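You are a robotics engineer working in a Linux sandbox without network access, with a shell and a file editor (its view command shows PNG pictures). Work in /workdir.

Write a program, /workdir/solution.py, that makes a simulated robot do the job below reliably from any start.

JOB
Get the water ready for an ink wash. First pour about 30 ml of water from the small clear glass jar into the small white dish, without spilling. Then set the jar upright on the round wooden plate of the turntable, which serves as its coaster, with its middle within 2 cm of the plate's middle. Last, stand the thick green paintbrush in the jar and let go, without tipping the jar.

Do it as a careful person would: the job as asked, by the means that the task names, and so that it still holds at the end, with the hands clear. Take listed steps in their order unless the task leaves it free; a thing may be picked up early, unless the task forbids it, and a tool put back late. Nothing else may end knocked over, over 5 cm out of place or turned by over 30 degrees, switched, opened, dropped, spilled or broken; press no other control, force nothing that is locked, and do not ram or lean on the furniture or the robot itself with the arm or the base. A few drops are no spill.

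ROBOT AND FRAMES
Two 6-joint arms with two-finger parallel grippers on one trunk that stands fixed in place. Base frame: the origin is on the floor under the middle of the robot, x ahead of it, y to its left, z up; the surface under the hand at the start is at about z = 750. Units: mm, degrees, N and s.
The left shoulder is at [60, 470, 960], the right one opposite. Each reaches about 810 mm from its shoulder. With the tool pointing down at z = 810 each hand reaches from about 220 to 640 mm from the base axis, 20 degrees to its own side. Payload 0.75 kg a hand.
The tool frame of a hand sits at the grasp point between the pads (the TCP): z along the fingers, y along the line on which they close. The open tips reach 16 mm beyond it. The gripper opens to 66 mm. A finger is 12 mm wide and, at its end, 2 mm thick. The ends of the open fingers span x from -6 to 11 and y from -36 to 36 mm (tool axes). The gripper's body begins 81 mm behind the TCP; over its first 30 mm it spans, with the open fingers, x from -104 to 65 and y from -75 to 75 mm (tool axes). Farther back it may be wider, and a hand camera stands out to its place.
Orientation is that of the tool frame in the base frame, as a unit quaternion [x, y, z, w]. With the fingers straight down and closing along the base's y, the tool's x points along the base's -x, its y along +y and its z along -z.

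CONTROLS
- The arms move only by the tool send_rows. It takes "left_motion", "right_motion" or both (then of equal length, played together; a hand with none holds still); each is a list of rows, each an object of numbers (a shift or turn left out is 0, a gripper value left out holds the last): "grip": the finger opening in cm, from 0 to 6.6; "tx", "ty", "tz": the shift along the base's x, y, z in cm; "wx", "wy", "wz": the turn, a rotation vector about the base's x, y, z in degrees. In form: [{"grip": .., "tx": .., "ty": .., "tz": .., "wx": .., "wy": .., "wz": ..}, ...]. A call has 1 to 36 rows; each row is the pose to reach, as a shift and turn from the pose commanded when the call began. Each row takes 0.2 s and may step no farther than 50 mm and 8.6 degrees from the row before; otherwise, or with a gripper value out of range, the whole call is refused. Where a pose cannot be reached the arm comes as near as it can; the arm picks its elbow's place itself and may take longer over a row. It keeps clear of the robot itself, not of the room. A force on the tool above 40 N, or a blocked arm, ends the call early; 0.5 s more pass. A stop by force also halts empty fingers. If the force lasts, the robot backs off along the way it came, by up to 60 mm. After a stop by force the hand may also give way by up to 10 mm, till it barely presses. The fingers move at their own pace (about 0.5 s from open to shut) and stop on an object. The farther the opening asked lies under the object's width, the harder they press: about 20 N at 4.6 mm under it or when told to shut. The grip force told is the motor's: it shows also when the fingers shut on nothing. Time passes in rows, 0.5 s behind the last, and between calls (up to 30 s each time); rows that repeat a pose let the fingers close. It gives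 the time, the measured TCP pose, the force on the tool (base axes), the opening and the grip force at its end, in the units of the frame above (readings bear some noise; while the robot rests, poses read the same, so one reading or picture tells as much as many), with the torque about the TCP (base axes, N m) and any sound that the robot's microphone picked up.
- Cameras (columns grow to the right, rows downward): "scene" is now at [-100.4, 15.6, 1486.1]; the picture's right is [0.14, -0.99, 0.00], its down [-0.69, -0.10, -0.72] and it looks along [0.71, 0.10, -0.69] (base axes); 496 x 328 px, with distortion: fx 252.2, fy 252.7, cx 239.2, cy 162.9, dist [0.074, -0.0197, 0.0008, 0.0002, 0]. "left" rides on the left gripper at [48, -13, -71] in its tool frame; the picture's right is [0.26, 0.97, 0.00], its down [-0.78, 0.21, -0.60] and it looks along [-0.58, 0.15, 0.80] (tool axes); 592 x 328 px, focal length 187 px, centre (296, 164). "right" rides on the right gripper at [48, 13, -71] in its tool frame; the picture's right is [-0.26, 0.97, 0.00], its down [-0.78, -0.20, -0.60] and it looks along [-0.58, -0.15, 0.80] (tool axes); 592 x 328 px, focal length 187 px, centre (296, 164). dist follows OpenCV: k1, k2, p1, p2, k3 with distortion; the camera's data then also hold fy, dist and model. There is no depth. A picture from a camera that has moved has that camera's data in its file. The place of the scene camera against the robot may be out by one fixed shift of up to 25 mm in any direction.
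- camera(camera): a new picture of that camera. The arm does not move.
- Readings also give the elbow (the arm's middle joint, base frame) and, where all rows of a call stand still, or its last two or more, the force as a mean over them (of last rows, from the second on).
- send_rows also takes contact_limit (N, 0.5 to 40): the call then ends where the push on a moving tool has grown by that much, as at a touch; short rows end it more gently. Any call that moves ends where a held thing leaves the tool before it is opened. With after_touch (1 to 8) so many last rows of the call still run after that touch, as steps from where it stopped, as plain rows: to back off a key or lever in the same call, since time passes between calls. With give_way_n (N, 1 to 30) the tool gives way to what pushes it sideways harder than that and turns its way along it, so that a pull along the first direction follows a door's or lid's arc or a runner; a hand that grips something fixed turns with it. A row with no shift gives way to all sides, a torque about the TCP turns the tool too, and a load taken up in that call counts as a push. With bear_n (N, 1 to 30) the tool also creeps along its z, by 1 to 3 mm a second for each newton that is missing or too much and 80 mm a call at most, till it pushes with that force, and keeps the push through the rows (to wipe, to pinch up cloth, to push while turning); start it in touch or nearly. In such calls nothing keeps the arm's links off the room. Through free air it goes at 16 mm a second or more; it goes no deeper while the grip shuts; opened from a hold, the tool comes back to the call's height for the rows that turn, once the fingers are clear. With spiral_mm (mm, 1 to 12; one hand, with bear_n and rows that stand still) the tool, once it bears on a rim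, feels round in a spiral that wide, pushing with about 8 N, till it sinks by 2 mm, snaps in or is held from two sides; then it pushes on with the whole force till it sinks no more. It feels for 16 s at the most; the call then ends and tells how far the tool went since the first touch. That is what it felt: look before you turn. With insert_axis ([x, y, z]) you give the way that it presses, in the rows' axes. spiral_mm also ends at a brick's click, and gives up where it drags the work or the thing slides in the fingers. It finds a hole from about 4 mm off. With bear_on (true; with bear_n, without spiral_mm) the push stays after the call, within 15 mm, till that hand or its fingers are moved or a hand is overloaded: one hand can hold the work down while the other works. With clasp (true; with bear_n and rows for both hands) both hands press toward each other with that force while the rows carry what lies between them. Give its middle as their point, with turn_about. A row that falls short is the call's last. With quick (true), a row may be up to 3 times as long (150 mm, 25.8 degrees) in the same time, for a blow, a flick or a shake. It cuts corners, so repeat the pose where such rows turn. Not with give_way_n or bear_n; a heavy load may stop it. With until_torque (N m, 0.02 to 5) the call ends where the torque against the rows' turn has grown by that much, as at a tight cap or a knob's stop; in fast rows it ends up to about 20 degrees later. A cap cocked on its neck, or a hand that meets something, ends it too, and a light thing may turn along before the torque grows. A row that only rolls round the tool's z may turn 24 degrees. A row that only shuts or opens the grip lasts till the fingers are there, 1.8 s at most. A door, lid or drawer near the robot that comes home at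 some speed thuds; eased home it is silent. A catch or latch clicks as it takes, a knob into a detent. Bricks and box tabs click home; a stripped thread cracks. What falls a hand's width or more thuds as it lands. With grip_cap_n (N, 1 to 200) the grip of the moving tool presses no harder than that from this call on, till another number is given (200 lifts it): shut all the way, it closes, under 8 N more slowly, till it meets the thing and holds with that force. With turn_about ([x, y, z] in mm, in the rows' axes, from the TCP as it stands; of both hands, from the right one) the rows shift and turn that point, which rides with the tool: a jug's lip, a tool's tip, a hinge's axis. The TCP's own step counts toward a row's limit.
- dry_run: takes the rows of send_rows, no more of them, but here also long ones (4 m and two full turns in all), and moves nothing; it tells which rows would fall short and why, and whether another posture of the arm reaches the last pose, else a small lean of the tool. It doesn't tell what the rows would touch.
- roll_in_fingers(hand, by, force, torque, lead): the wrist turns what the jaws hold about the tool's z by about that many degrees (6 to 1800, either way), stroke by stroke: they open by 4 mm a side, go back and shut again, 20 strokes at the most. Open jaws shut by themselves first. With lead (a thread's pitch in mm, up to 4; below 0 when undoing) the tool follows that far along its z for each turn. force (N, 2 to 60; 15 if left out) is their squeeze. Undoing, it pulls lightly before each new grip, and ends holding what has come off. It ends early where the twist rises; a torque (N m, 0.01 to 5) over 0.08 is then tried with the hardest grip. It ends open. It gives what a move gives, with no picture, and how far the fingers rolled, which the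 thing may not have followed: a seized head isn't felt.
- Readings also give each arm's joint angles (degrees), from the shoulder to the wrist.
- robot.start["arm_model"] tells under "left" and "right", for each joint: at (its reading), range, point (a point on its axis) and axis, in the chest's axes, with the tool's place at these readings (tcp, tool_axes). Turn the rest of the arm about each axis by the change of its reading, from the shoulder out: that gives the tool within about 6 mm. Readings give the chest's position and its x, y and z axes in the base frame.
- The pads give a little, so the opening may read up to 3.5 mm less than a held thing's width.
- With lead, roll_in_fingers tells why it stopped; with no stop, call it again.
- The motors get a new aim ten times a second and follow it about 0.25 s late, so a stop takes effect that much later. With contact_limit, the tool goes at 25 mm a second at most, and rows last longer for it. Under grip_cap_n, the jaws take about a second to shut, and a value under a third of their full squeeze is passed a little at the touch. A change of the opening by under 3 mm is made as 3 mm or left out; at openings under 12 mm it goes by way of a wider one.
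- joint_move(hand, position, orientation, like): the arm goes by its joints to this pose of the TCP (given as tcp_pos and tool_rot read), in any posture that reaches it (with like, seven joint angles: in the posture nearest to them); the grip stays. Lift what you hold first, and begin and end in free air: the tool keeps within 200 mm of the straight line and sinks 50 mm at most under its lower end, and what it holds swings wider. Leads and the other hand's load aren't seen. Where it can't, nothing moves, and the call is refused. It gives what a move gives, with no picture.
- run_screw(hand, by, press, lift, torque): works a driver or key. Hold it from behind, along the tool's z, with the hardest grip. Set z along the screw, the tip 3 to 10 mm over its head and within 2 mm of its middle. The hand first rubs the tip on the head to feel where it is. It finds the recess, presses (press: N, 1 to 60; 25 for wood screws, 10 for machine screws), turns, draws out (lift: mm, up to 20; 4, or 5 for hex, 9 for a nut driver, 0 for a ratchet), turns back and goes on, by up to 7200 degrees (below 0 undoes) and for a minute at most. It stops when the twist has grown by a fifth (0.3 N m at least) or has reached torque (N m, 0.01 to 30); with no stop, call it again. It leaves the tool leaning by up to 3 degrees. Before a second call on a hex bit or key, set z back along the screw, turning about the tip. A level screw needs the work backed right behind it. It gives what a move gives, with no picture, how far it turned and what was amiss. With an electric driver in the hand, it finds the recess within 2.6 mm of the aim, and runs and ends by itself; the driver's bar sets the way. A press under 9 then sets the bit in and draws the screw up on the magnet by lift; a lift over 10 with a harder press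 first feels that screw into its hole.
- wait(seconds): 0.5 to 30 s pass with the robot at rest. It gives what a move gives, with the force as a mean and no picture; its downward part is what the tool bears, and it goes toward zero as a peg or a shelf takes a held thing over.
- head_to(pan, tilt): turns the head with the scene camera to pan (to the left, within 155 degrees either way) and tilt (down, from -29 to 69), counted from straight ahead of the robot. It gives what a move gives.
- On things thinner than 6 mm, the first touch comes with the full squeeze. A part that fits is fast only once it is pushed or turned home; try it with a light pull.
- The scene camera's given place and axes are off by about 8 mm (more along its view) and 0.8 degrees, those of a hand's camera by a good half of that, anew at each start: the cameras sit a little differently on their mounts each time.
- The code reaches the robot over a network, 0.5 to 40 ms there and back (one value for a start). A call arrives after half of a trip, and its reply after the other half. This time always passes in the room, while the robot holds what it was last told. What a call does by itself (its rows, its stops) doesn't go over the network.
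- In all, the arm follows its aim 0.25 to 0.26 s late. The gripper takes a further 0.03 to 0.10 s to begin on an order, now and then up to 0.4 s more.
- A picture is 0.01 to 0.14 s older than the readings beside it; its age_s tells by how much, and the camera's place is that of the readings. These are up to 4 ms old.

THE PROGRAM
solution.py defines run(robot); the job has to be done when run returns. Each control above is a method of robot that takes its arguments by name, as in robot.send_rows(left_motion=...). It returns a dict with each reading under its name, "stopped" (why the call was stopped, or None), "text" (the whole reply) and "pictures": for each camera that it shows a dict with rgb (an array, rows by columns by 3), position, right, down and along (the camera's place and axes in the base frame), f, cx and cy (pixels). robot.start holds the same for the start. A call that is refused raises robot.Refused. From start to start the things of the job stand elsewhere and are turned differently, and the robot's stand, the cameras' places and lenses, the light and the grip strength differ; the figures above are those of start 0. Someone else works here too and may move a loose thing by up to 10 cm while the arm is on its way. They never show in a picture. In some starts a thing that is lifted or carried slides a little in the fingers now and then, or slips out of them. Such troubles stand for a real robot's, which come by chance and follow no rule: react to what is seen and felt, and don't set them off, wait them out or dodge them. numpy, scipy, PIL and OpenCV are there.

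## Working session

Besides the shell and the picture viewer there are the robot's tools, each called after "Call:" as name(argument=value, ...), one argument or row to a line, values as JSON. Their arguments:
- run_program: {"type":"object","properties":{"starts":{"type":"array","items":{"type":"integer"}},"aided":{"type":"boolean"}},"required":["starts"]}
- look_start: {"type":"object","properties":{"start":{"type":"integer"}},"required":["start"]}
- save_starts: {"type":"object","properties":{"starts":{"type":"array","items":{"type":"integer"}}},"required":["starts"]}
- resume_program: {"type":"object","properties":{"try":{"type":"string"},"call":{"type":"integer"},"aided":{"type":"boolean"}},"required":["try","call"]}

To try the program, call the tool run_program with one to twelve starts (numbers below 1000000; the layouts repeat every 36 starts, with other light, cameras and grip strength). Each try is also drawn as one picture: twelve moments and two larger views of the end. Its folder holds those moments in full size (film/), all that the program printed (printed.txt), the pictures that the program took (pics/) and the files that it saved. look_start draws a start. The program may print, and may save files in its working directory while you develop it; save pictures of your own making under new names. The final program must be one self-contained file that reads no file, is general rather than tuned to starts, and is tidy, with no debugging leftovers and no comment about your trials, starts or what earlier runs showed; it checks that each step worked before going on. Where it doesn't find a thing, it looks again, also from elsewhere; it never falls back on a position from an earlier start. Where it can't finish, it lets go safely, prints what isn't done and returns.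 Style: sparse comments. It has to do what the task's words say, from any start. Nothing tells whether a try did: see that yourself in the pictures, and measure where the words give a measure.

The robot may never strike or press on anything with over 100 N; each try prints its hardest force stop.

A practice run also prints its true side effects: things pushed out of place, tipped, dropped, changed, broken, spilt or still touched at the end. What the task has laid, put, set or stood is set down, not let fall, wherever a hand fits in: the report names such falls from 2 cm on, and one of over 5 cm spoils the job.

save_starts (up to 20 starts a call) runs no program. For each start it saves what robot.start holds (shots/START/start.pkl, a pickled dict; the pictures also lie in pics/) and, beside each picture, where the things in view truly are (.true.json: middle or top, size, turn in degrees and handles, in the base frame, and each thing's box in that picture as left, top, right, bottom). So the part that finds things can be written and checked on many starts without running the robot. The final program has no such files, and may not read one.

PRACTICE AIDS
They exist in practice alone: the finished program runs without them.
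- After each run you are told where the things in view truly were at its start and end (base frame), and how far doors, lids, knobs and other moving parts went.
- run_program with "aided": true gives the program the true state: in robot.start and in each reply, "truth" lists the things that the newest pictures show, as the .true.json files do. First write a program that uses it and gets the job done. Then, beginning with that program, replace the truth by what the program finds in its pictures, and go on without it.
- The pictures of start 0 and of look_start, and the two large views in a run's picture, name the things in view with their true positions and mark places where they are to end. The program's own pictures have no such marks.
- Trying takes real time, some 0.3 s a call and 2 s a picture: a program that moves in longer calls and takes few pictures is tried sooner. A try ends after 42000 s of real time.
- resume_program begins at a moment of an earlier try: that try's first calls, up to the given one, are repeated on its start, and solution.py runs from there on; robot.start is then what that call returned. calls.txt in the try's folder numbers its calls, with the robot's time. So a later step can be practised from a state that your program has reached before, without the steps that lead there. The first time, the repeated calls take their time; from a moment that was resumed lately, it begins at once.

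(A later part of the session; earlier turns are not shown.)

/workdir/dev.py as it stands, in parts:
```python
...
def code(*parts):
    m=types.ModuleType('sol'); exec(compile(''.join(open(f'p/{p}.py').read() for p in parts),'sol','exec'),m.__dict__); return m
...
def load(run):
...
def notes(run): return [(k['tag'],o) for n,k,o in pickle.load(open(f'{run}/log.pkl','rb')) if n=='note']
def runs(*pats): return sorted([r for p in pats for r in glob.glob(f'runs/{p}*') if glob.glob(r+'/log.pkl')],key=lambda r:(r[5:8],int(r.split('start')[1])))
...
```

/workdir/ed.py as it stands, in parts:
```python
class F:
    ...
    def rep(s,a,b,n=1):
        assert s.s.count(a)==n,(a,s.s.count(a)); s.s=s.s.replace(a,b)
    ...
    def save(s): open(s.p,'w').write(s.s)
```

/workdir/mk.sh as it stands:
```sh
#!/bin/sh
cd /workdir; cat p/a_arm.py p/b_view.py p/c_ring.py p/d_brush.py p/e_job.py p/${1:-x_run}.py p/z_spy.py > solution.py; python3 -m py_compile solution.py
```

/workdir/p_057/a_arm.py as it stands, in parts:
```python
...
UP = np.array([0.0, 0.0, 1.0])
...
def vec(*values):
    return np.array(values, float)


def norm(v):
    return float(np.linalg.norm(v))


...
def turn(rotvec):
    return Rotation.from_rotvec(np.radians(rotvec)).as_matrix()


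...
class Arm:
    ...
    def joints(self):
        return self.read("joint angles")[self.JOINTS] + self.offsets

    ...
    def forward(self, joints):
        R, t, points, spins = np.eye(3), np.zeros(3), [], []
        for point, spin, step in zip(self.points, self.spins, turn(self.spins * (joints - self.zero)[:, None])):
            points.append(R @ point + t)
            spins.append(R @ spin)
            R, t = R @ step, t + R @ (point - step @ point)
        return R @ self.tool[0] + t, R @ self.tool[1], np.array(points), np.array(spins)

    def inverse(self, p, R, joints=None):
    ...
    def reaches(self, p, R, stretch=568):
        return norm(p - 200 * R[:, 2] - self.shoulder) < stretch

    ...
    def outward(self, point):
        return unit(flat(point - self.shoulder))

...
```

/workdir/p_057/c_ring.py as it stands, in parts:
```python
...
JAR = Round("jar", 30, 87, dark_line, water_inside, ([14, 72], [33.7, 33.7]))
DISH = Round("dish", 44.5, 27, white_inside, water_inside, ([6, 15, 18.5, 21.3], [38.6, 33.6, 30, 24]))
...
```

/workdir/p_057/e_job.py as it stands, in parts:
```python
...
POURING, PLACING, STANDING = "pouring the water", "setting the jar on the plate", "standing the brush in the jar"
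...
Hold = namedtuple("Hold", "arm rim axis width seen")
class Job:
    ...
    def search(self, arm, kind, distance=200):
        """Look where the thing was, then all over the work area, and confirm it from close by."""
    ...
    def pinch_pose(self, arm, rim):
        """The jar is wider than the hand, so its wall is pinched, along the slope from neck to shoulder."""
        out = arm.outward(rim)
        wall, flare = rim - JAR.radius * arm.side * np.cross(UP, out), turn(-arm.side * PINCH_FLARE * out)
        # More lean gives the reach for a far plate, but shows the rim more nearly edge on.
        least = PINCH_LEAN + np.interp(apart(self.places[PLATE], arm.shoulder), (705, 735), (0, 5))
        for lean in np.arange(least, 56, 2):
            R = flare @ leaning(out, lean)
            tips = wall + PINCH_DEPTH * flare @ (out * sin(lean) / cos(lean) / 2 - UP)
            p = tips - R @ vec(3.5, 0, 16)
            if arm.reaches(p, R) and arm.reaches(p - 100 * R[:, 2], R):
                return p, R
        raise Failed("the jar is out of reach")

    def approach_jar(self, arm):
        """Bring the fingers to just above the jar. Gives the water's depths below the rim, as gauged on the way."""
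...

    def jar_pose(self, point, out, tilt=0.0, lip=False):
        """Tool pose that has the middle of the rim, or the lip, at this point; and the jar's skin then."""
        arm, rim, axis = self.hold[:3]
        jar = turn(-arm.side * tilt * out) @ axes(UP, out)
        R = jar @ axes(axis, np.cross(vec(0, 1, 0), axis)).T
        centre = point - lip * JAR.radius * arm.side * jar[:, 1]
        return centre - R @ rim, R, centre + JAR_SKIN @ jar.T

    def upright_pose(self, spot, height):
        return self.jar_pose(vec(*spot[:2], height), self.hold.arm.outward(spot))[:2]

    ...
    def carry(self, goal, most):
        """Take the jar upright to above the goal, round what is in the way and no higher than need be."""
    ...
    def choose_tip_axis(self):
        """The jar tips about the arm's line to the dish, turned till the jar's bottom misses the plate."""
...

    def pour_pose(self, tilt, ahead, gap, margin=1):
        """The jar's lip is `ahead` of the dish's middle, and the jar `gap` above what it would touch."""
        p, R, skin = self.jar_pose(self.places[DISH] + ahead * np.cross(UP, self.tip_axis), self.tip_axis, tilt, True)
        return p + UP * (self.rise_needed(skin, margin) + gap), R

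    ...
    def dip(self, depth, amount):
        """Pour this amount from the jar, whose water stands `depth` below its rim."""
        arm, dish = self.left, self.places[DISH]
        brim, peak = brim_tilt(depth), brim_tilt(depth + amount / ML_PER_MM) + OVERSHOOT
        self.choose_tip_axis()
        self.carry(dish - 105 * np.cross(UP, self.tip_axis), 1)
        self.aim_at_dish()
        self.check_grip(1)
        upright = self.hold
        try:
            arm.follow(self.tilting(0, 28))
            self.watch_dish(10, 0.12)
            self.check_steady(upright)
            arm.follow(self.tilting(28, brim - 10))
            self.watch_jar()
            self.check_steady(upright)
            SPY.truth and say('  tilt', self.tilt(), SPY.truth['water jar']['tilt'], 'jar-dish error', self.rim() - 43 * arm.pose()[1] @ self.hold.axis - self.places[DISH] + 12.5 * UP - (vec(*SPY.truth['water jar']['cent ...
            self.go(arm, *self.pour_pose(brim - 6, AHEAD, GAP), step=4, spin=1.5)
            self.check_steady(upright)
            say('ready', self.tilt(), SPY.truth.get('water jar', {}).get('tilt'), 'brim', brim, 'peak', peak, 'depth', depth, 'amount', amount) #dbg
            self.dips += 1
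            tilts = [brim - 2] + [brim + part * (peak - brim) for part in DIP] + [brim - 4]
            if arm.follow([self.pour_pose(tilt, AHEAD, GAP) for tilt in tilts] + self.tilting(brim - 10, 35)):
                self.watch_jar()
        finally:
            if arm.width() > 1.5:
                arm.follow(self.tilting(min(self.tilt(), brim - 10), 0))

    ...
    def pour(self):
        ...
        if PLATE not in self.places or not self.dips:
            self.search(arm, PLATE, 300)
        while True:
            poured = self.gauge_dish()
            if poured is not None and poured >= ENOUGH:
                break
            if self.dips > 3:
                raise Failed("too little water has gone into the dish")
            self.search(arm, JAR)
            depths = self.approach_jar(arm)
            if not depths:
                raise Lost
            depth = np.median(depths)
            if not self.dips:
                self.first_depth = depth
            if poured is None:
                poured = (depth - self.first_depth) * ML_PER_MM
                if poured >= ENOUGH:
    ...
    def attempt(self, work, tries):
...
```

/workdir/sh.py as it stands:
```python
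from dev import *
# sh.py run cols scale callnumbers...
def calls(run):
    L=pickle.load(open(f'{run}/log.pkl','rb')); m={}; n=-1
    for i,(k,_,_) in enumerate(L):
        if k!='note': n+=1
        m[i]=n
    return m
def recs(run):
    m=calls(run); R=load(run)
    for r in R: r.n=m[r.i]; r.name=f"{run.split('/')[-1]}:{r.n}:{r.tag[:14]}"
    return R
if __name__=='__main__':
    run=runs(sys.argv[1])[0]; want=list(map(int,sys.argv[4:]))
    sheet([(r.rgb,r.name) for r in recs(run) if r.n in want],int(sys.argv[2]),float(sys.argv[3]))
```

```bash
cd /workdir && cat > t93.py <<'E'
from sh import *
import re
S=code('a_arm')
for run in runs(*sys.argv[1:]):
    L=pickle.load(open(run+'/log.pkl','rb')); st=dict(L[0][2]); ready=False; err=''
    for n,k,o in L[1:]:
        if n=='note':
            if '] ready' in o: ready=True
            if 'jar-dish' in o: err=o.split('error')[1]
            continue
        if ready and n=='send_rows':
            a=S.Arm(types.SimpleNamespace(start=L[0][2]),'left',st); p0,R0=a.forward(a.joints())[:2]; q=a.joints(); Q=[]
            for r in k['left_motion']:
                q=a.inverse(p0+10*np.array([r['tx'],r['ty'],r['tz']]),S.turn([r['wx'],r['wy'],r['wz']])@R0,q); Q.append(q-a.joints())
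            wrist=S.norm(p0-200*R0[:,2]-a.shoulder)
            print(run[5:].ljust(13),'q',a.joints().round(),'peak',np.array(Q[7]),'wr %.0f'%wrist,'t %.2f'%(o['time']-st['time']),len(Q),err,'F',st['left_contact_force'])
            break
        st.update(o)
E
python3 t93.py 065 044 053 | cut -c1-220
```

```text
044_start5    q [  2.  38. 102.  92.  67. -57.] peak [-3.3  8.7 -3.7  7.1 14.2  0. ] wr 425 t 3.90 17  [ 3.7 -2.6  2.2] [ 9.6 -2.9  0. ] F [-16.3, -0.4, 4.1]
044_start28   q [ 10.  44.  90.  86.  60. -50.] peak [-3.2  7.9 -3.5  9.1 13.5  0.1] wr 469 t 3.70 16  [-2.3  1.9 -3.8] [ 9.3 -3.7  0. ] F [-15.2, 1.4, 3.2]
044_start33   q [ 14.  30. 117.  88.  67. -63.] peak [-4.   9.8 -3.6  4.4 14.9 -1.7] wr 365 t 3.90 16  [ 2.6 -0.5 -0.9] [ 8.6 -5.   0. ] F [-12.9, 2.2, 3.3]
044_start58   q [  6.  28. 121.  91.  63. -70.] peak [-4.3 10.1 -4.1  2.9 15.4 -0.1] wr 347 t 3.70 16  [ 0.8 -3.7 -1.4] [ 9.1 -4.   0. ] F [-13.1, -0.7, 3.5]
044_start81   q [ 14.  42.  91.  81.  64. -46.] peak [-3.5  8.1 -3.9  8.9 13.3 -1.1] wr 464 t 3.80 16  [1.1 1.7 2. ] [ 8.9 -4.5  0. ] F [-15.6, 2.2, 2.7]
044_start87   q [  4.  38. 100.  85.  62. -53.] peak [-3.7  8.7 -3.8  7.5 14.1 -0.8] wr 434 t 3.70 16  [-0.6  1.5 -1.3] [ 9.5 -3.2  0. ] F [-15.1, 0.7, 3.2]
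044_start103  q [ 10.  24. 132.  83.  65. -76.] peak [-5.  11.6 -4.1  1.9 15.2 -2. ] wr 301 t 3.70 16  [ 0.1 -2.3  1.6] [ 8.5 -5.3  0. ] F [-11.7, 1.2, 3.6]
044_start110  q [  7.  37. 103.  82.  67. -57.] peak [-3.8  8.9 -3.6  7.3 14.4 -1.3] wr 422 t 3.80 16  [-0.5 -3.1  0.7] [ 9.3 -3.8  0. ] F [-14.2, 0.9, 3.4]
044_start306  q [  2.  37. 100.  86.  65. -56.] peak [-3.7  8.8 -3.5  7.7 14.  -1.3] wr 431 t 3.70 16  [0.4 1.1 0.9] [ 9.6 -2.8  0. ] F [-8.7, -1.0, 3.6]
044_start313  q [  3.  31. 113.  78.  66. -63.] peak [-4.1  9.9 -3.9  5.7 14.8 -2.4] wr 380 t 3.80 16  [-5.1  1.9 -0.3] [ 9.3 -3.6  0. ] F [-14.3, -0.2, 3.2]
044_start315  q [ 28.  59.  55.  62.  89. -36.] peak [ -2.5  10.5 -13.1  11.8  10.9   9. ] wr 562 t 4.00 16  [-1.8  4.5  4.1] [ 4.3 -9.   0. ] F [-25.2, 12.4, 2.5]
044_start319  q [ 10.  24. 132.  81.  64. -74.] peak [-4.8 11.5 -4.2  2.2 15.1 -2.1] wr 301 t 4.00 16  [ 1.5 -1.1  2. ] [ 8.5 -5.3  0. ] F [-12.8, 0.6, 2.8]
053_start10   q [  9.  35. 110.  96.  61. -64.] peak [-3.7  8.9 -3.6  5.  15.1  1.4] wr 393 t 3.80 16  [-5.  -3.  -2.5] [ 9.2 -4.   0. ] F [-15.2, 1.6, 3.6]
053_start22   q [  6.  30. 120.  91.  63. -69.] peak [-4.2  9.8 -3.6  3.4 15.3 -0.4] wr 354 t 3.70 16  [-3.9 -5.4 -1.2] [ 9.2 -4.   0. ] F [-11.0, -0.9, 3.0]
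053_start28   q [  9.  47.  82.  78.  66. -42.] peak [-3.1 10.7 -4.4 10.4 12.5 -1.4] wr 493 t 3.70 16  [-2.8  0.5 -1.7] [ 9.3 -3.8  0. ] F [-0.8, -0.6, -11.2]
053_start33   q [ 14.  30. 118.  88.  66. -63.] peak [-4.2 10.  -3.7  4.4 15.4 -1.6] wr 363 t 3.80 16  [ 2.3 -0.1 -2.8] [ 8.6 -5.   0. ] F [-12.5, 1.5, 3.6]
053_start319  q [ 10.  24. 130.  79.  64. -73.] peak [-4.8 11.1 -4.1  1.8 14.7 -2.6] wr 308 t 3.80 16  [ 1.3 -1.9  2.8] [ 8.5 -5.3  0. ] F [-11.9, 0.4, 3.5]
053_start339  q [  5.  37. 102.  88.  60. -56.] peak [-3.8  8.4 -3.4  7.4 14.5 -0.1] wr 424 t 3.70 16  [ 1.6 -0.5 -2.3] [ 9.5 -3.1  0. ] F [-15.4, 0.3, 2.6]
053_start343  q [ -8.  37. 104.  90.  64. -57.] peak [-3.6  8.7 -3.8  6.2 14.4 -0.2] wr 416 t 3.80 16  [-1.5 -1.6  1.9] [ 9.9 -1.2  0. ] F [-14.9, -3.5, 3.0]
053_start353  q [ 12.  41.  94.  80.  62. -51.] peak [-3.5  8.5 -3.9  8.1 13.6 -1.2] wr 453 t 3.80 16  [ 0.4 -1.9  0.3] [ 9.  -4.3  0. ] F [-10.2, 0.8, 2.6]
065_start387  q [ 28.  57.  57.  62.  88. -36.] peak [ -2.5  10.7 -11.7  11.3  10.8   8.4] wr 558 t 3.70 16  [-1.9  4.5  3.3] [ 4.3 -9.   0. ] F [-24.7, 11.9, 2.2]
065_start423  q [ 28.  56.  57.  61.  89. -34.] peak [ -2.4  10.9 -11.   11.4  10.1   6.8] wr 559 t 3.70 16  [1.5 4.8 5.6] [ 4.2 -9.1  0. ] F [-24.9, 11.9, 1.1]
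065_start459  q [ 28.  60.  54.  62.  89. -35.] peak [ -2.5   9.8 -13.   11.9  10.7   9.4] wr 565 t 3.60 15  [-4.9  8.4  3.3] [ 4.3 -9.   0. ] F [-26.8, 12.1, 1.4]
065_start495  q [ 28.  59.  54.  62.  91. -35.] peak [ -2.4  10.5 -13.2  12.1  10.6   8.6] wr 565 t 3.80 16  [-2.9  4.9  3.3] [ 4.3 -9.   0. ] F [-24.7, 12.9, 1.8]
065_start531  q [ 28.  60.  51.  60.  91. -34.] peak [ -2.4   8.9 -14.3  12.3  10.5   9.6] wr 569 t 3.60 15  [-2.5  3.9  2.4] [ 4.3 -9.   0. ] F [-26.4, 12.2, 1.8]
065_start567  q [ 28.  59.  54.  62.  88. -34.] peak [ -2.6  10.6 -13.2  11.8  10.7   7.9] wr 564 t 3.90 16  [-4.1  5.7  1.1] [ 4.6 -8.9  0. ] F [-21.0, 10.0, 2.1]
```

```bash
cd /workdir && cat > t94.py <<'E'
from sh import *
import json
S=code('a_arm','b_view','c_ring','d_brush','e_job')
S.say=lambda *a:None
st=pickle.load(open('shots/0/start.pkl','rb'))
seen={}
for f in glob.glob('shots/*/pics/*scene*.true.json'):
    s=int(f.split('/')[1]); t=json.load(open(f)); t=t.get('things',t) if isinstance(t,dict) else t
    T={x['name']:x for x in t}
    if all(k in T for k in('water jar','mixing dish')) and ('turntable' in T or 'turntable plate' in T):
        pl=T['turntable']['top'] if 'turntable' in T else T['turntable plate']['centre']
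        seen[s%36]=(T['water jar']['centre'],T['mixing dish']['centre'],pl)
pickle.dump(seen,open('v/layouts.pkl','wb'))
for l,(j,d,pl) in sorted(seen.items()):
    job=S.Job(types.SimpleNamespace(start=st)); a=job.left
    job.places={S.JAR:S.vec(*j[:2],837),S.DISH:S.vec(*d[:2],777),S.PLATE:S.vec(*pl[:2],794)}
    job.choose_tip_axis(); out=[]
    for lean in (25,31,37,43):
        S.PINCH_LEAN=lean
        p,R=job.pinch_pose(a,job.places[S.JAR]); job.hold=S.Hold(a,(job.places[S.JAR]-p)@R,S.UP@R,0,1)
        w=[S.norm(q-200*Q[:,2]-a.shoulder) for q,Q in (job.pour_pose(t,-16,5) for t in (47,64))]
        out.append('%.0f:%.0f/%.0f'%(np.degrees(np.arcsin(R[:,2]@a.outward(job.places[S.JAR]))),*w))
    print(l,j[:2],d[:2],pl[:2],*out)
E
python3 t94.py; python3 - <<'E'
import pickle,numpy as np
np.set_printoptions(precision=2,suppress=True)
R=[r for r in pickle.load(open('/workdir/v/rows.pkl','rb')) if 20<r[3]<40 and r[5] is not None and r[0]!=27 and len(r[6])>=3]
d=np.array([r[2] for r in R]); ml=np.array([r[3] for r in R]); W=np.array([r[6][-3:] for r in R])
H=np.array([np.median([h for h in r[7] if 37<h<44] or [np.nan]) for r in R])
c={'used':d,'W0':W[:,0],'W1':W[:,1],'W2':W[:,2],'mean':W.mean(1),'max':W.max(1),'W12':W[:,1:].mean(1),'H':H,'W2+H':(W[:,2]+H)/2,'const':d*0}
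for k,v in c.items():
    e=ml+1.7*(v-d); print(k,'mean %.2f sd %.2f'%(np.nanmean(v),np.nanstd(v)),'-> ml sd %.2f'%np.nanstd(e))
E
```

```text
0 [446.0, 110.0] [560.0, 257.0] [470.0, -50.0] 25:471/484 31:451/463 37:432/444 43:414/426
1 [373.0, 127.0] [558.0, 302.0] [470.0, -100.0] 25:453/467 31:433/446 37:414/427 43:397/409
2 [408.0, 38.0] [510.0, 286.0] [470.0, -100.0] 25:415/430 31:395/409 37:376/390 43:358/371
3 [337.0, 164.0] [511.0, 272.0] [420.0, -50.0] 25:421/436 31:401/415 37:382/396 43:364/377
4 [360.0, 80.0] [578.0, 336.0] [470.0, -100.0] 25:463/476 31:442/455 37:423/436 43:406/418
5 [629.0, 137.0] [528.0, 305.0] [520.0, -100.0] 30:409/423 36:390/404 42:372/385 48:356/368
6 [412.0, 49.0] [366.0, 220.0] [470.0, -100.0] 25:328/346 31:307/326 37:288/306 43:270/287
7 [518.0, 61.0] [576.0, 248.0] [520.0, -100.0] 30:473/485 36:454/466 42:436/447 48:420/431
8 [552.0, 129.0] [495.0, 264.0] [470.0, -100.0] 25:410/425 31:390/405 37:371/385 43:353/367
9 [479.0, 96.0] [536.0, 228.0] [470.0, -50.0] 25:462/475 31:441/454 37:422/435 43:405/417
10 [492.0, 65.0] [506.0, 271.0] [470.0, -150.0] 30:400/415 36:381/395 42:363/376 48:347/360
11 [550.0, 73.0] [398.0, 314.0] [470.0, -100.0] 25:306/326 31:285/305 37:266/285 43:248/267
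12 [467.0, 70.0] [372.0, 345.0] [420.0, -100.0] 25:272/294 31:252/274 37:232/254 43:214/235
13 [577.0, 110.0] [401.0, 268.0] [470.0, -100.0] 25:329/347 31:308/327 37:289/307 43:271/288
14 [411.0, 146.0] [359.0, 347.0] [420.0, -50.0] 25:260/283 31:240/263 37:220/243 43:202/225
15 [402.0, 96.0] [547.0, 302.0] [470.0, -150.0] 30:426/440 36:407/420 42:389/402 48:373/385
16 [559.0, 96.0] [423.0, 292.0] [470.0, -100.0] 25:336/354 31:316/334 37:296/314 43:278/295
17 [377.0, 104.0] [487.0, 263.0] [470.0, -50.0] 25:404/419 31:383/398 37:364/379 43:347/360
18 [519.0, 156.0] [534.0, 320.0] [520.0, -50.0] 25:426/440 31:405/420 37:386/400 43:369/382
19 [582.0, 249.0] [545.0, 396.0] [520.0, -50.0] 25:419/434 31:399/413 37:380/394 43:362/375
20 [488.0, 59.0] [525.0, 208.0] [470.0, -150.0] 30:444/457 36:425/438 42:407/419 48:392/403
21 [551.0, 87.0] [551.0, 234.0] [470.0, -100.0] 25:472/485 31:452/465 37:433/445 43:415/427
22 [444.0, 154.0] [455.0, 290.0] [470.0, -150.0] 30:348/364 36:328/344 42:310/326 48:294/309
23 [496.0, 102.0] [550.0, 289.0] [520.0, -100.0] 30:435/448 36:415/428 42:397/410 48:381/393
24 [527.0, 107.0] [477.0, 230.0] [470.0, -100.0] 25:410/425 31:390/405 37:371/385 43:353/367
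25 [376.0, 141.0] [471.0, 328.0] [470.0, -100.0] 25:366/382 31:345/362 37:326/342 43:308/323
26 [573.0, 146.0] [371.0, 346.0] [470.0, -50.0] 25:271/293 31:250/273 37:231/253 43:212/234
27 [338.0, 121.0] [494.0, 99.0] [420.0, -100.0] 25:551/575 31:530/554 37:510/534 43:490/513
28 [429.0, 172.0] [583.0, 265.0] [520.0, -100.0] 30:473/485 36:454/466 42:436/447 48:420/431
29 [570.0, 94.0] [542.0, 245.0] [520.0, -50.0] 25:460/473 31:439/452 37:420/433 43:403/415
30 [435.0, 83.0] [460.0, 202.0] [470.0, -100.0] 25:411/425 31:390/405 37:371/385 43:353/367
31 [470.0, 159.0] [379.0, 284.0] [420.0, -50.0] 25:303/323 31:283/302 37:263/283 43:245/264
32 [436.0, 77.0] [574.0, 304.0] [470.0, -150.0] 30:451/464 36:431/444 42:414/425 48:398/409
33 [322.0, 125.0] [431.0, 242.0] [420.0, -150.0] 27:359/376 33:339/355 39:320/336 45:303/318
34 [375.0, 97.0] [509.0, 245.0] [420.0, -150.0] 27:424/438 33:404/418 39:385/398 45:368/381
35 [374.0, 143.0] [388.0, 323.0] [470.0, -100.0] 25:294/314 31:273/294 37:254/274 43:236/255
used mean 38.94 sd 1.08 -> ml sd 2.32
W0 mean 38.56 sd 1.19 -> ml sd 2.54
W1 mean 38.93 sd 1.12 -> ml sd 2.38
W2 mean 39.35 sd 1.04 -> ml sd 2.27
mean mean 38.95 sd 1.05 -> ml sd 2.30
max mean 39.48 sd 1.05 -> ml sd 2.25
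W12 mean 39.14 sd 1.04 -> ml sd 2.27
H mean 40.81 sd 1.20 -> ml sd 2.40
W2+H mean 40.08 sd 0.95 -> ml sd 2.11
const mean 0.00 sd 0.00 -> ml sd 1.88
```

```bash
cd /workdir && cat p/x_top.py; cat > t95.py <<'E'
from sh import *
for run in runs(*sys.argv[1:]):
    N=[o for k,o in notes(run) if k=='say' and ('] ready' in o or 'GAUGE' in o)]
    if sum('] ready' in o for o in N)>1:
        print(run[5:],' | '.join(('ask %s d %s'%(o.split()[-1],o.split()[9]) if 'ready' in o else 'dish '+o.split()[-1]) for o in N))
E
python3 t95.py 03 04 05 06
```

```text
class Job2(Job):
    first = True
    def dip(self, depth, amount):
        Job.dip(self, depth, amount if self.dips else 17)
    def put_aside(self):
        if self.dips == 1 and self.first:
            self.first = False
            return self.put_on_plate()
        Job.put_aside(self)


def run(robot):
    job = Job2(robot)
    job.attempt(job.work, 10)
031_start109 ask 30 d 36.15 | dish 18.54 | ask 11.46 d 43.49 | dish 30.58
037_start323 ask 30 d 39.09 | dish 16.32 | ask 13.68 d 43.00 | dish 33.31
038_start315 ask 30 d 37.06 | dish 16.66 | ask 13.34 d 44.29 | dish 31.84
047_start343 ask 30 d 39.74 | dish 14.43 | ask 15.57 d 44.79 | dish 33.87
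049_start15 ask 30 d 36.48 | dish 24.14 | dish 24.30 | dish 24.43 | dish 24.25 | dish 24.20 | dish 24.20 | dish 24.26 | dish 24.35 | dish 24.26 | dish 24.35 | dish 24.38 | dish 24.28 | dish 24.15 | dish 24.18 | dish 24.21 | dish 24.49 | dish 24.38 | dish 24.45 | dish 24.31 | dish 24.29 | dish 24.42 | dish 24.44 | dish 24.20 | dish 24.28 | ask 5.72 d 45.34 | dish 34.45
050_start2 ask 17 d 38.91 | dish 21.48 | ask 8.52 d 43.23 | dish 31.21
050_start15 ask 17 d 36.27 | dish 13.42 | ask 16.58 d 42.40 | dish 31.85
050_start28 ask 17 d 39.00 | dish 24.54 | ask 5.46 d 45.33 | dish 34.70
065_start531 ask 30 d 36.68 | dish 21.95 | ask 8.05 d 43.44 | dish 24.43 | ask 5.57 d 46.24 | dish 25.73
```

```bash
cd /workdir && cat > /tmp/e1.py <<'E'
from ed import F
f=F('p/e_job.py')
f.rep('''            if arm.reaches(p, R) and arm.reaches(p - 100 * R[:, 2], R):
                return p, R
''','''            if arm.reaches(p, R) and arm.reaches(p - 100 * R[:, 2], R):
                if POURING in self.done or lean > 44 or self.can_pour(Hold(arm, (rim - p) @ R, UP @ R, 0, 1)):
                    return p, R
''')
f.rep('''        # More lean gives the reach for a far plate, but shows the rim more nearly edge on.''','''        # More lean gives the reach for a far dish or plate, but shows the rim more nearly edge on.''')
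f.rep('''    def jar_pose(self, point, out, tilt=0.0, lip=False):''','''    def jar_pose(self, hold, point, out, tilt=0.0, lip=False):''')
f.rep('''        arm, rim, axis = self.hold[:3]
        jar = turn''','''        arm, rim, axis = hold[:3]
        jar = turn''')
f.rep('''self.jar_pose(vec(*spot[:2], height), self''','''self.jar_pose(self.hold, vec(*spot[:2], height), self''')
f.rep('''        p, R, skin = self.jar_pose(self.places[DISH] + ahead * np.cross(UP, self.tip_axis), self.tip_axis, tilt, True)
''','''        lip = self.places[DISH] + ahead * np.cross(UP, self.tip_axis)
        p, R, skin = self.jar_pose(self.hold, lip, self.tip_axis, tilt, True)
''')
f.rep('''    def pour_pose(self''','''    def can_pour(self, hold):
        """Near full stretch the arm falls short, and a jar that is tipped too little dribbles."""
        p, R, _ = self.jar_pose(hold, self.places[DISH] + 25 * UP, self.tip_axis, 65, True)
        return hold.arm.reaches(p, R, 540)

    def pour_pose(self''')
f.rep('''        self.choose_tip_axis()
        self.carry(dish''','''        self.carry(dish''')
f.rep('''            self.search(arm, JAR)
            depths = self.approach_jar(arm)''','''            self.choose_tip_axis()
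            self.search(arm, JAR)
            depths = self.approach_jar(arm)''')
f.save()
E
PYTHONPATH=. python3 /tmp/e1.py && grep -n "jar_pose\|choose_tip" p/e_job.py && python3 t94.py | awk '{print $1,$8}' | tr '\n' ' ' && cat > p/x_pour1.py <<'E'


def run(robot):
    job = Job(robot)
    job.attempt(job.pour, 6)
E
./mk.sh x_pour1
```

```text
292:    def jar_pose(self, hold, point, out, tilt=0.0, lip=False):
301:        return self.jar_pose(self.hold, vec(*spot[:2], height), self.hold.arm.outward(spot))[:2]
391:    def choose_tip_axis(self):
402:        p, R, _ = self.jar_pose(hold, self.places[DISH] + 25 * UP, self.tip_axis, 65, True)
408:        p, R, skin = self.jar_pose(self.hold, lip, self.tip_axis, tilt, True)
484:            self.choose_tip_axis()
0 25:471/484 1 25:453/467 2 25:415/430 3 25:421/436 4 25:463/476 5 30:409/423 6 25:328/346 7 30:473/485 8 25:410/425 9 25:462/475 10 30:400/415 11 25:306/326 12 25:272/294 13 25:329/347 14 25:260/283 15 30:426/440 16 25:336/354 17 25:404/419 18 25:426/440 19 25:419/434 20 30:444/457 21 25:472/485 22 30:348/364 23 30:435/448 24 25:410/425 25 25:366/382 26 25:271/293 27 39:503/527 28 30:473/485 29 25:460/473 30 25:411/425 31 25:303/323 32 30:451/464 33 27:359/376 34 27:424/438 35 25:294/314 
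```

Call:
run_program(
  starts=[387,423,459,495,531,567,315,27],
  aided=true,
)

```text
start 387: the program ran to its end; ended at 346 s after 175 calls; force stops 0; side effects: water jar tipped; spilled 120 ml or g; something was spilt; picture: runs/066_start387/film.png
truly, at the start (base frame, mm): water jar middle [338.0, 121.0, 794.0], turned 48.0 degrees; mixing dish middle [494.0, 99.0, 765.0], turned 2.0 degrees; turntable top [420.0, -100.0, 795.0], turned -90.0 degrees; ink brush middle [420.0, -250.0, 756.0], turned -90.0 degrees; turntable plate middle [420.0, -100.0, 788.0], turned to -0.0 degrees (shut 0.0, open 360.0)
truly, at the end (base frame, mm): water jar middle [384.0, -16.0, 829.0], turned -25.0 degrees; mixing dish middle [494.0, 99.0, 765.0], turned 2.0 degrees; turntable top [420.0, -100.0, 795.0], turned -75.0 degrees; ink brush middle [420.0, -250.0, 756.0], turned -90.0 degrees; pen cap middle [740.0, 384.0, 758.0], turned -173.0 degrees; drawing pen middle [747.0, 325.0, 756.0], turned -173.0 degrees; turntable plate middle [420.0, -100.0, 788.0], turned to 14.9 degrees (shut 0.0, open 360.0); brown wrapping paper middle [724.0, 653.0, 752.0], its own corners [[603.0, 765.0, 750.0], [658.0, 541.0, 752.0], [850.0, 529.0, 753.0], [790.0, 834.0, 756.0]], 100% lying open; model turntable middle [420.0, -100.0, 765.0], turned -90.0 degrees
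truly, parts that move: turntable plate turns from 0 (shut) to 360 (open) degrees: -0 at the start, -6.8 to 19.2 on the way, 14.9 at the end
recover 124 ['take_jar']
Traceback (most recent call last):
  File "solution.py", line 1327, in run
    try: _run(s)
         ~~~~^^^
  File "solution.py", line 1281, in run
    job.attempt(job.pour, 6)
    ~~~~~~~~~~~^^^^^^^^^^^^^
  File "solution.py", line 1258, in attempt
    return work()
  File "solution.py", line 1007, in pour
    self.search(arm, JAR)
    ~~~~~~~~~~~^^^^^^^^^^
  File "solution.py", line 643, in search
    raise Failed(f"the {kind.name} is not to be seen")
<run_path>.Failed: the jar is not to be seen

start 423: the program ran to its end; ended at 91 s after 56 calls; force stops 0; side effects: none; picture: runs/066_start423/film.png
truly, at the start (base frame, mm): water jar middle [338.0, 121.0, 794.0], turned 48.0 degrees; mixing dish middle [494.0, 99.0, 765.0], turned 2.0 degrees; turntable top [420.0, -100.0, 795.0], turned -90.0 degrees; ink brush middle [420.0, -250.0, 756.0], turned -90.0 degrees; turntable plate middle [420.0, -100.0, 788.0], turned to -0.0 degrees (shut 0.0, open 360.0)
truly, at the end (base frame, mm): water jar middle [418.0, -91.0, 839.0], turned 33.0 degrees; mixing dish middle [494.0, 99.0, 765.0], turned 2.0 degrees; turntable top [420.0, -100.0, 795.0], turned -98.0 degrees; ink brush middle [420.0, -250.0, 756.0], turned -90.0 degrees; turntable plate middle [420.0, -100.0, 788.0], turned to -7.8 degrees (shut 0.0, open 360.0); drawing sheet middle [750.0, 196.0, 750.0], its own corners [[602.0, 401.0, 750.0], [600.0, -10.0, 758.0], [898.0, -10.0, 754.0], [898.0, 410.0, 754.0]], 100% lying open; graphite pencil middle [716.0, -73.0, 754.0], turned -2.0 degrees; drawing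 pen middle [747.0, 325.0, 756.0], turned -173.0 degrees; dip pen middle [715.0, -127.0, 754.0], turned 95.0 degrees; pen cap middle [740.0, 384.0, 758.0], turned -173.0 degrees; ink brush middle [725.0, -184.0, 754.0], turned -95.0 degrees
truly, parts that move: turntable plate turns from 0 (shut) to 360 (open) degrees: -0 at the start, -7.8 to -0 on the way, -7.8 at the end
The dish holds about 31 ml.

start 459: the program ran to its end; ended at 225 s after 150 calls; force stops 0; side effects: none; picture: runs/066_start459/film.png
truly, at the start (base frame, mm): water jar middle [338.0, 121.0, 794.0], turned 48.0 degrees; mixing dish middle [494.0, 99.0, 765.0], turned 2.0 degrees; turntable top [420.0, -100.0, 795.0], turned -90.0 degrees; ink brush middle [420.0, -250.0, 756.0], turned -90.0 degrees; turntable plate middle [420.0, -100.0, 788.0], turned to -0.0 degrees (shut 0.0, open 360.0); ruler middle [710.0, -255.0, 751.0], turned 2.0 degrees; dip pen middle [715.0, -127.0, 754.0], turned 95.0 degrees; ink brush middle [725.0, -184.0, 754.0], turned -95.0 degrees; graphite pencil middle [716.0, -73.0, 754.0], turned -2.0 degrees
truly, at the end (base frame, mm): water jar middle [412.0, -101.0, 839.0], turned 25.0 degrees; mixing dish middle [495.0, 99.0, 765.0], turned 2.0 degrees; turntable top [420.0, -100.0, 795.0], turned -98.0 degrees; ink brush middle [420.0, -250.0, 756.0], turned -90.0 degrees; turntable plate middle [420.0, -100.0, 788.0], turned to -8.1 degrees (shut 0.0, open 360.0); drawing sheet middle [750.0, 196.0, 750.0], its own corners [[602.0, 401.0, 750.0], [600.0, -10.0, 758.0], [898.0, -10.0, 754.0], [898.0, 410.0, 754.0]], 100% lying open; graphite pencil middle [716.0, -73.0, 754.0], turned -2.0 degrees; drawing pen middle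 [747.0, 325.0, 756.0], turned -173.0 degrees; dip pen middle [715.0, -127.0, 754.0], turned 95.0 degrees; pen cap middle [740.0, 384.0, 758.0], turned -173.0 degrees; ink brush middle [725.0, -184.0, 754.0], turned -95.0 degrees
truly, parts that move: turntable plate turns from 0 (shut) to 360 (open) degrees: -0 at the start, -8.1 to -0 on the way, -8.1 at the end
recover 37 ['dip', 'check_steady']
recover 85 ['dip', 'check_steady']
The dish holds about 32 ml.

start 495: the program ran to its end; ended at 89 s after 56 calls; force stops 0; side effects: none; picture: runs/066_start495/film.png
truly, at the start (base frame, mm): water jar middle [338.0, 121.0, 794.0], turned 48.0 degrees; mixing dish middle [494.0, 99.0, 765.0], turned 2.0 degrees; turntable top [420.0, -100.0, 795.0], turned -90.0 degrees; ink brush middle [420.0, -250.0, 756.0], turned -90.0 degrees; turntable plate middle [420.0, -100.0, 788.0], turned to -0.0 degrees (shut 0.0, open 360.0)
truly, at the end (base frame, mm): water jar middle [410.0, -103.0, 839.0], turned 30.0 degrees; mixing dish middle [494.0, 99.0, 765.0], turned 2.0 degrees; turntable top [420.0, -100.0, 795.0], turned -103.0 degrees; ink brush middle [420.0, -250.0, 756.0], turned -90.0 degrees; turntable plate middle [420.0, -100.0, 788.0], turned to -12.8 degrees (shut 0.0, open 360.0); drawing sheet middle [750.0, 196.0, 750.0], its own corners [[602.0, 401.0, 750.0], [600.0, -10.0, 758.0], [898.0, -10.0, 754.0], [898.0, 410.0, 754.0]], 100% lying open; graphite pencil middle [716.0, -73.0, 754.0], turned -2.0 degrees; drawing pen middle [747.0, 325.0, 756.0], turned -173.0 degrees; dip pen middle [715.0, -127.0, 754.0], turned 95.0 degrees; pen cap middle [740.0, 384.0, 758.0], turned -173.0 degrees; ink brush middle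 [725.0, -184.0, 754.0], turned -95.0 degrees
truly, parts that move: turntable plate turns from 0 (shut) to 360 (open) degrees: -0 at the start, -12.8 to -0 on the way, -12.8 at the end
The dish holds about 27 ml.

start 531: the program ran to its end; ended at 122 s after 77 calls; force stops 0; side effects: none; picture: runs/066_start531/film.png
truly, at the start (base frame, mm): water jar middle [338.0, 121.0, 794.0], turned 48.0 degrees; mixing dish middle [494.0, 99.0, 765.0], turned 2.0 degrees; turntable top [420.0, -100.0, 795.0], turned -90.0 degrees; ink brush middle [420.0, -250.0, 756.0], turned -90.0 degrees; turntable plate middle [420.0, -100.0, 788.0], turned to -0.0 degrees (shut 0.0, open 360.0)
truly, at the end (base frame, mm): water jar middle [407.0, -103.0, 839.0], turned 27.0 degrees; mixing dish middle [495.0, 99.0, 765.0], turned 2.0 degrees; turntable top [420.0, -100.0, 795.0], turned -95.0 degrees; ink brush middle [420.0, -250.0, 756.0], turned -90.0 degrees; turntable plate middle [420.0, -100.0, 788.0], turned to -4.7 degrees (shut 0.0, open 360.0); drawing sheet middle [750.0, 196.0, 750.0], its own corners [[602.0, 401.0, 750.0], [600.0, -10.0, 758.0], [898.0, -10.0, 754.0], [898.0, 410.0, 754.0]], 100% lying open; graphite pencil middle [716.0, -73.0, 754.0], turned -2.0 degrees; drawing pen middle [747.0, 325.0, 756.0], turned -173.0 degrees; dip pen middle [715.0, -127.0, 754.0], turned 95.0 degrees; pen cap middle [740.0, 384.0, 758.0], turned -173.0 degrees; ink brush middle [725.0, -184.0, 754.0], turned -95.0 degrees
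truly, parts that move: turntable plate turns from 0 (shut) to 360 (open) degrees: -0 at the start, -4.7 to 0.4 on the way, -4.7 at the end
recover 21 ['take_jar']
The dish holds about 31 ml.

start 567: the program ran to its end; ended at 199 s after 118 calls; force stops 0; side effects: none; picture: runs/066_start567/film.png
truly, at the start (base frame, mm): water jar middle [338.0, 121.0, 794.0], turned 48.0 degrees; mixing dish middle [494.0, 99.0, 765.0], turned 2.0 degrees; turntable top [420.0, -100.0, 795.0], turned -90.0 degrees; ink brush middle [420.0, -250.0, 756.0], turned -90.0 degrees; turntable plate middle [420.0, -100.0, 788.0], turned to -0.0 degrees (shut 0.0, open 360.0)
truly, at the end (base frame, mm): water jar middle [339.0, 117.0, 794.0], turned 48.0 degrees; mixing dish middle [494.0, 99.0, 765.0], turned 2.0 degrees; turntable top [420.0, -100.0, 795.0], turned -90.0 degrees; ink brush middle [420.0, -250.0, 756.0], turned -90.0 degrees; turntable plate middle [420.0, -100.0, 788.0], turned to -0.0 degrees (shut 0.0, open 360.0); drawing sheet middle [750.0, 196.0, 750.0], its own corners [[602.0, 401.0, 750.0], [600.0, -9.0, 758.0], [898.0, -10.0, 754.0], [898.0, 410.0, 754.0]], 100% lying open; graphite pencil middle [716.0, -73.0, 754.0], turned -2.0 degrees; drawing pen middle [747.0, 326.0, 756.0], turned -173.0 degrees; pen cap middle [740.0, 384.0, 758.0], turned -173.0 degrees
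truly, parts that move: turntable plate turns from 0 (shut) to 360 (open) degrees: -0 at the start, -0 to -0 on the way, -0 at the end
recover 23 ['take_jar']
recover 40 ['approach_jar']
recover 63 ['take_jar']
recover 82 ['approach_jar']
recover 99 ['approach_jar']
recover 118 ['approach_jar']
Traceback (most recent call last):
  File "solution.py", line 1327, in run
    try: _run(s)
         ~~~~^^^
  File "solution.py", line 1281, in run
    job.attempt(job.pour, 6)
    ~~~~~~~~~~~^^^^^^^^^^^^^
  File "solution.py", line 1262, in attempt
    raise Failed("things kept slipping or moving")
<run_path>.Failed: things kept slipping or moving

start 315: the program ran to its end; ended at 89 s after 55 calls; force stops 0; side effects: none; picture: runs/066_start315/film.png
truly, at the start (base frame, mm): water jar middle [338.0, 121.0, 794.0], turned 48.0 degrees; mixing dish middle [494.0, 99.0, 765.0], turned 2.0 degrees; turntable top [420.0, -100.0, 795.0], turned -90.0 degrees; ink brush middle [420.0, -250.0, 756.0], turned -90.0 degrees; turntable plate middle [420.0, -100.0, 788.0], turned to -0.0 degrees (shut 0.0, open 360.0)
truly, at the end (base frame, mm): water jar middle [409.0, -100.0, 839.0], turned 28.0 degrees; mixing dish middle [494.0, 99.0, 765.0], turned 2.0 degrees; turntable top [420.0, -100.0, 795.0], turned -99.0 degrees; ink brush middle [420.0, -250.0, 756.0], turned -90.0 degrees; turntable plate middle [420.0, -100.0, 788.0], turned to -8.5 degrees (shut 0.0, open 360.0); drawing sheet middle [750.0, 196.0, 750.0], its own corners [[602.0, 401.0, 750.0], [600.0, -10.0, 758.0], [898.0, -10.0, 754.0], [898.0, 410.0, 754.0]], 100% lying open; graphite pencil middle [716.0, -73.0, 754.0], turned -2.0 degrees; drawing pen middle [747.0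, 325.0, 756.0], turned -173.0 degrees; dip pen middle [715.0, -127.0, 754.0], turned 95.0 degrees; pen cap middle [740.0, 384.0, 758.0], turned -173.0 degrees; ink brush middle [725.0, -184.0, 754.0], turned -95.0 degrees
truly, parts that move: turntable plate turns from 0 (shut) to 360 (open) degrees: -0 at the start, -8.5 to -0 on the way, -8.5 at the end
The dish holds about 30 ml.

start 27: the program ran to its end; ended at 90 s after 58 calls; force stops 0; side effects: none; picture: runs/066_start27/film.png
truly, at the start (base frame, mm): water jar middle [338.0, 121.0, 794.0], turned 48.0 degrees; mixing dish middle [494.0, 99.0, 765.0], turned 2.0 degrees; turntable top [420.0, -100.0, 795.0], turned -90.0 degrees; ink brush middle [420.0, -250.0, 756.0], turned -90.0 degrees; turntable plate middle [420.0, -100.0, 788.0], turned to -0.0 degrees (shut 0.0, open 360.0)
truly, at the end (base frame, mm): water jar middle [403.0, -88.0, 839.0], turned 29.0 degrees; mixing dish middle [494.0, 99.0, 765.0], turned 2.0 degrees; turntable top [420.0, -100.0, 795.0], turned -90.0 degrees; ink brush middle [420.0, -250.0, 756.0], turned -90.0 degrees; turntable plate middle [420.0, -100.0, 788.0], turned to -0.3 degrees (shut 0.0, open 360.0); drawing sheet middle [750.0, 196.0, 750.0], its own corners [[602.0, 401.0, 750.0], [600.0, -9.0, 758.0], [898.0, -10.0, 754.0], [898.0, 410.0, 754.0]], 100% lying open; graphite pencil middle [716.0, -73.0, 754.0], turned -2.0 degrees; drawing pen middle [747.0, 326.0, 756.0], turned -173.0 degrees; dip pen middle [715.0, -127.0, 754.0], turned 95.0 degrees; pen cap middle [740.0, 384.0, 758.0], turned -173.0 degrees; ink brush middle [725.0, -184.0, 754.0], turned -95.0 degrees
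truly, parts that move: turntable plate turns from 0 (shut) to 360 (open) degrees: -0 at the start, -0.3 to 3.2 on the way, -0.3 at the end
The dish holds about 26 ml.
```

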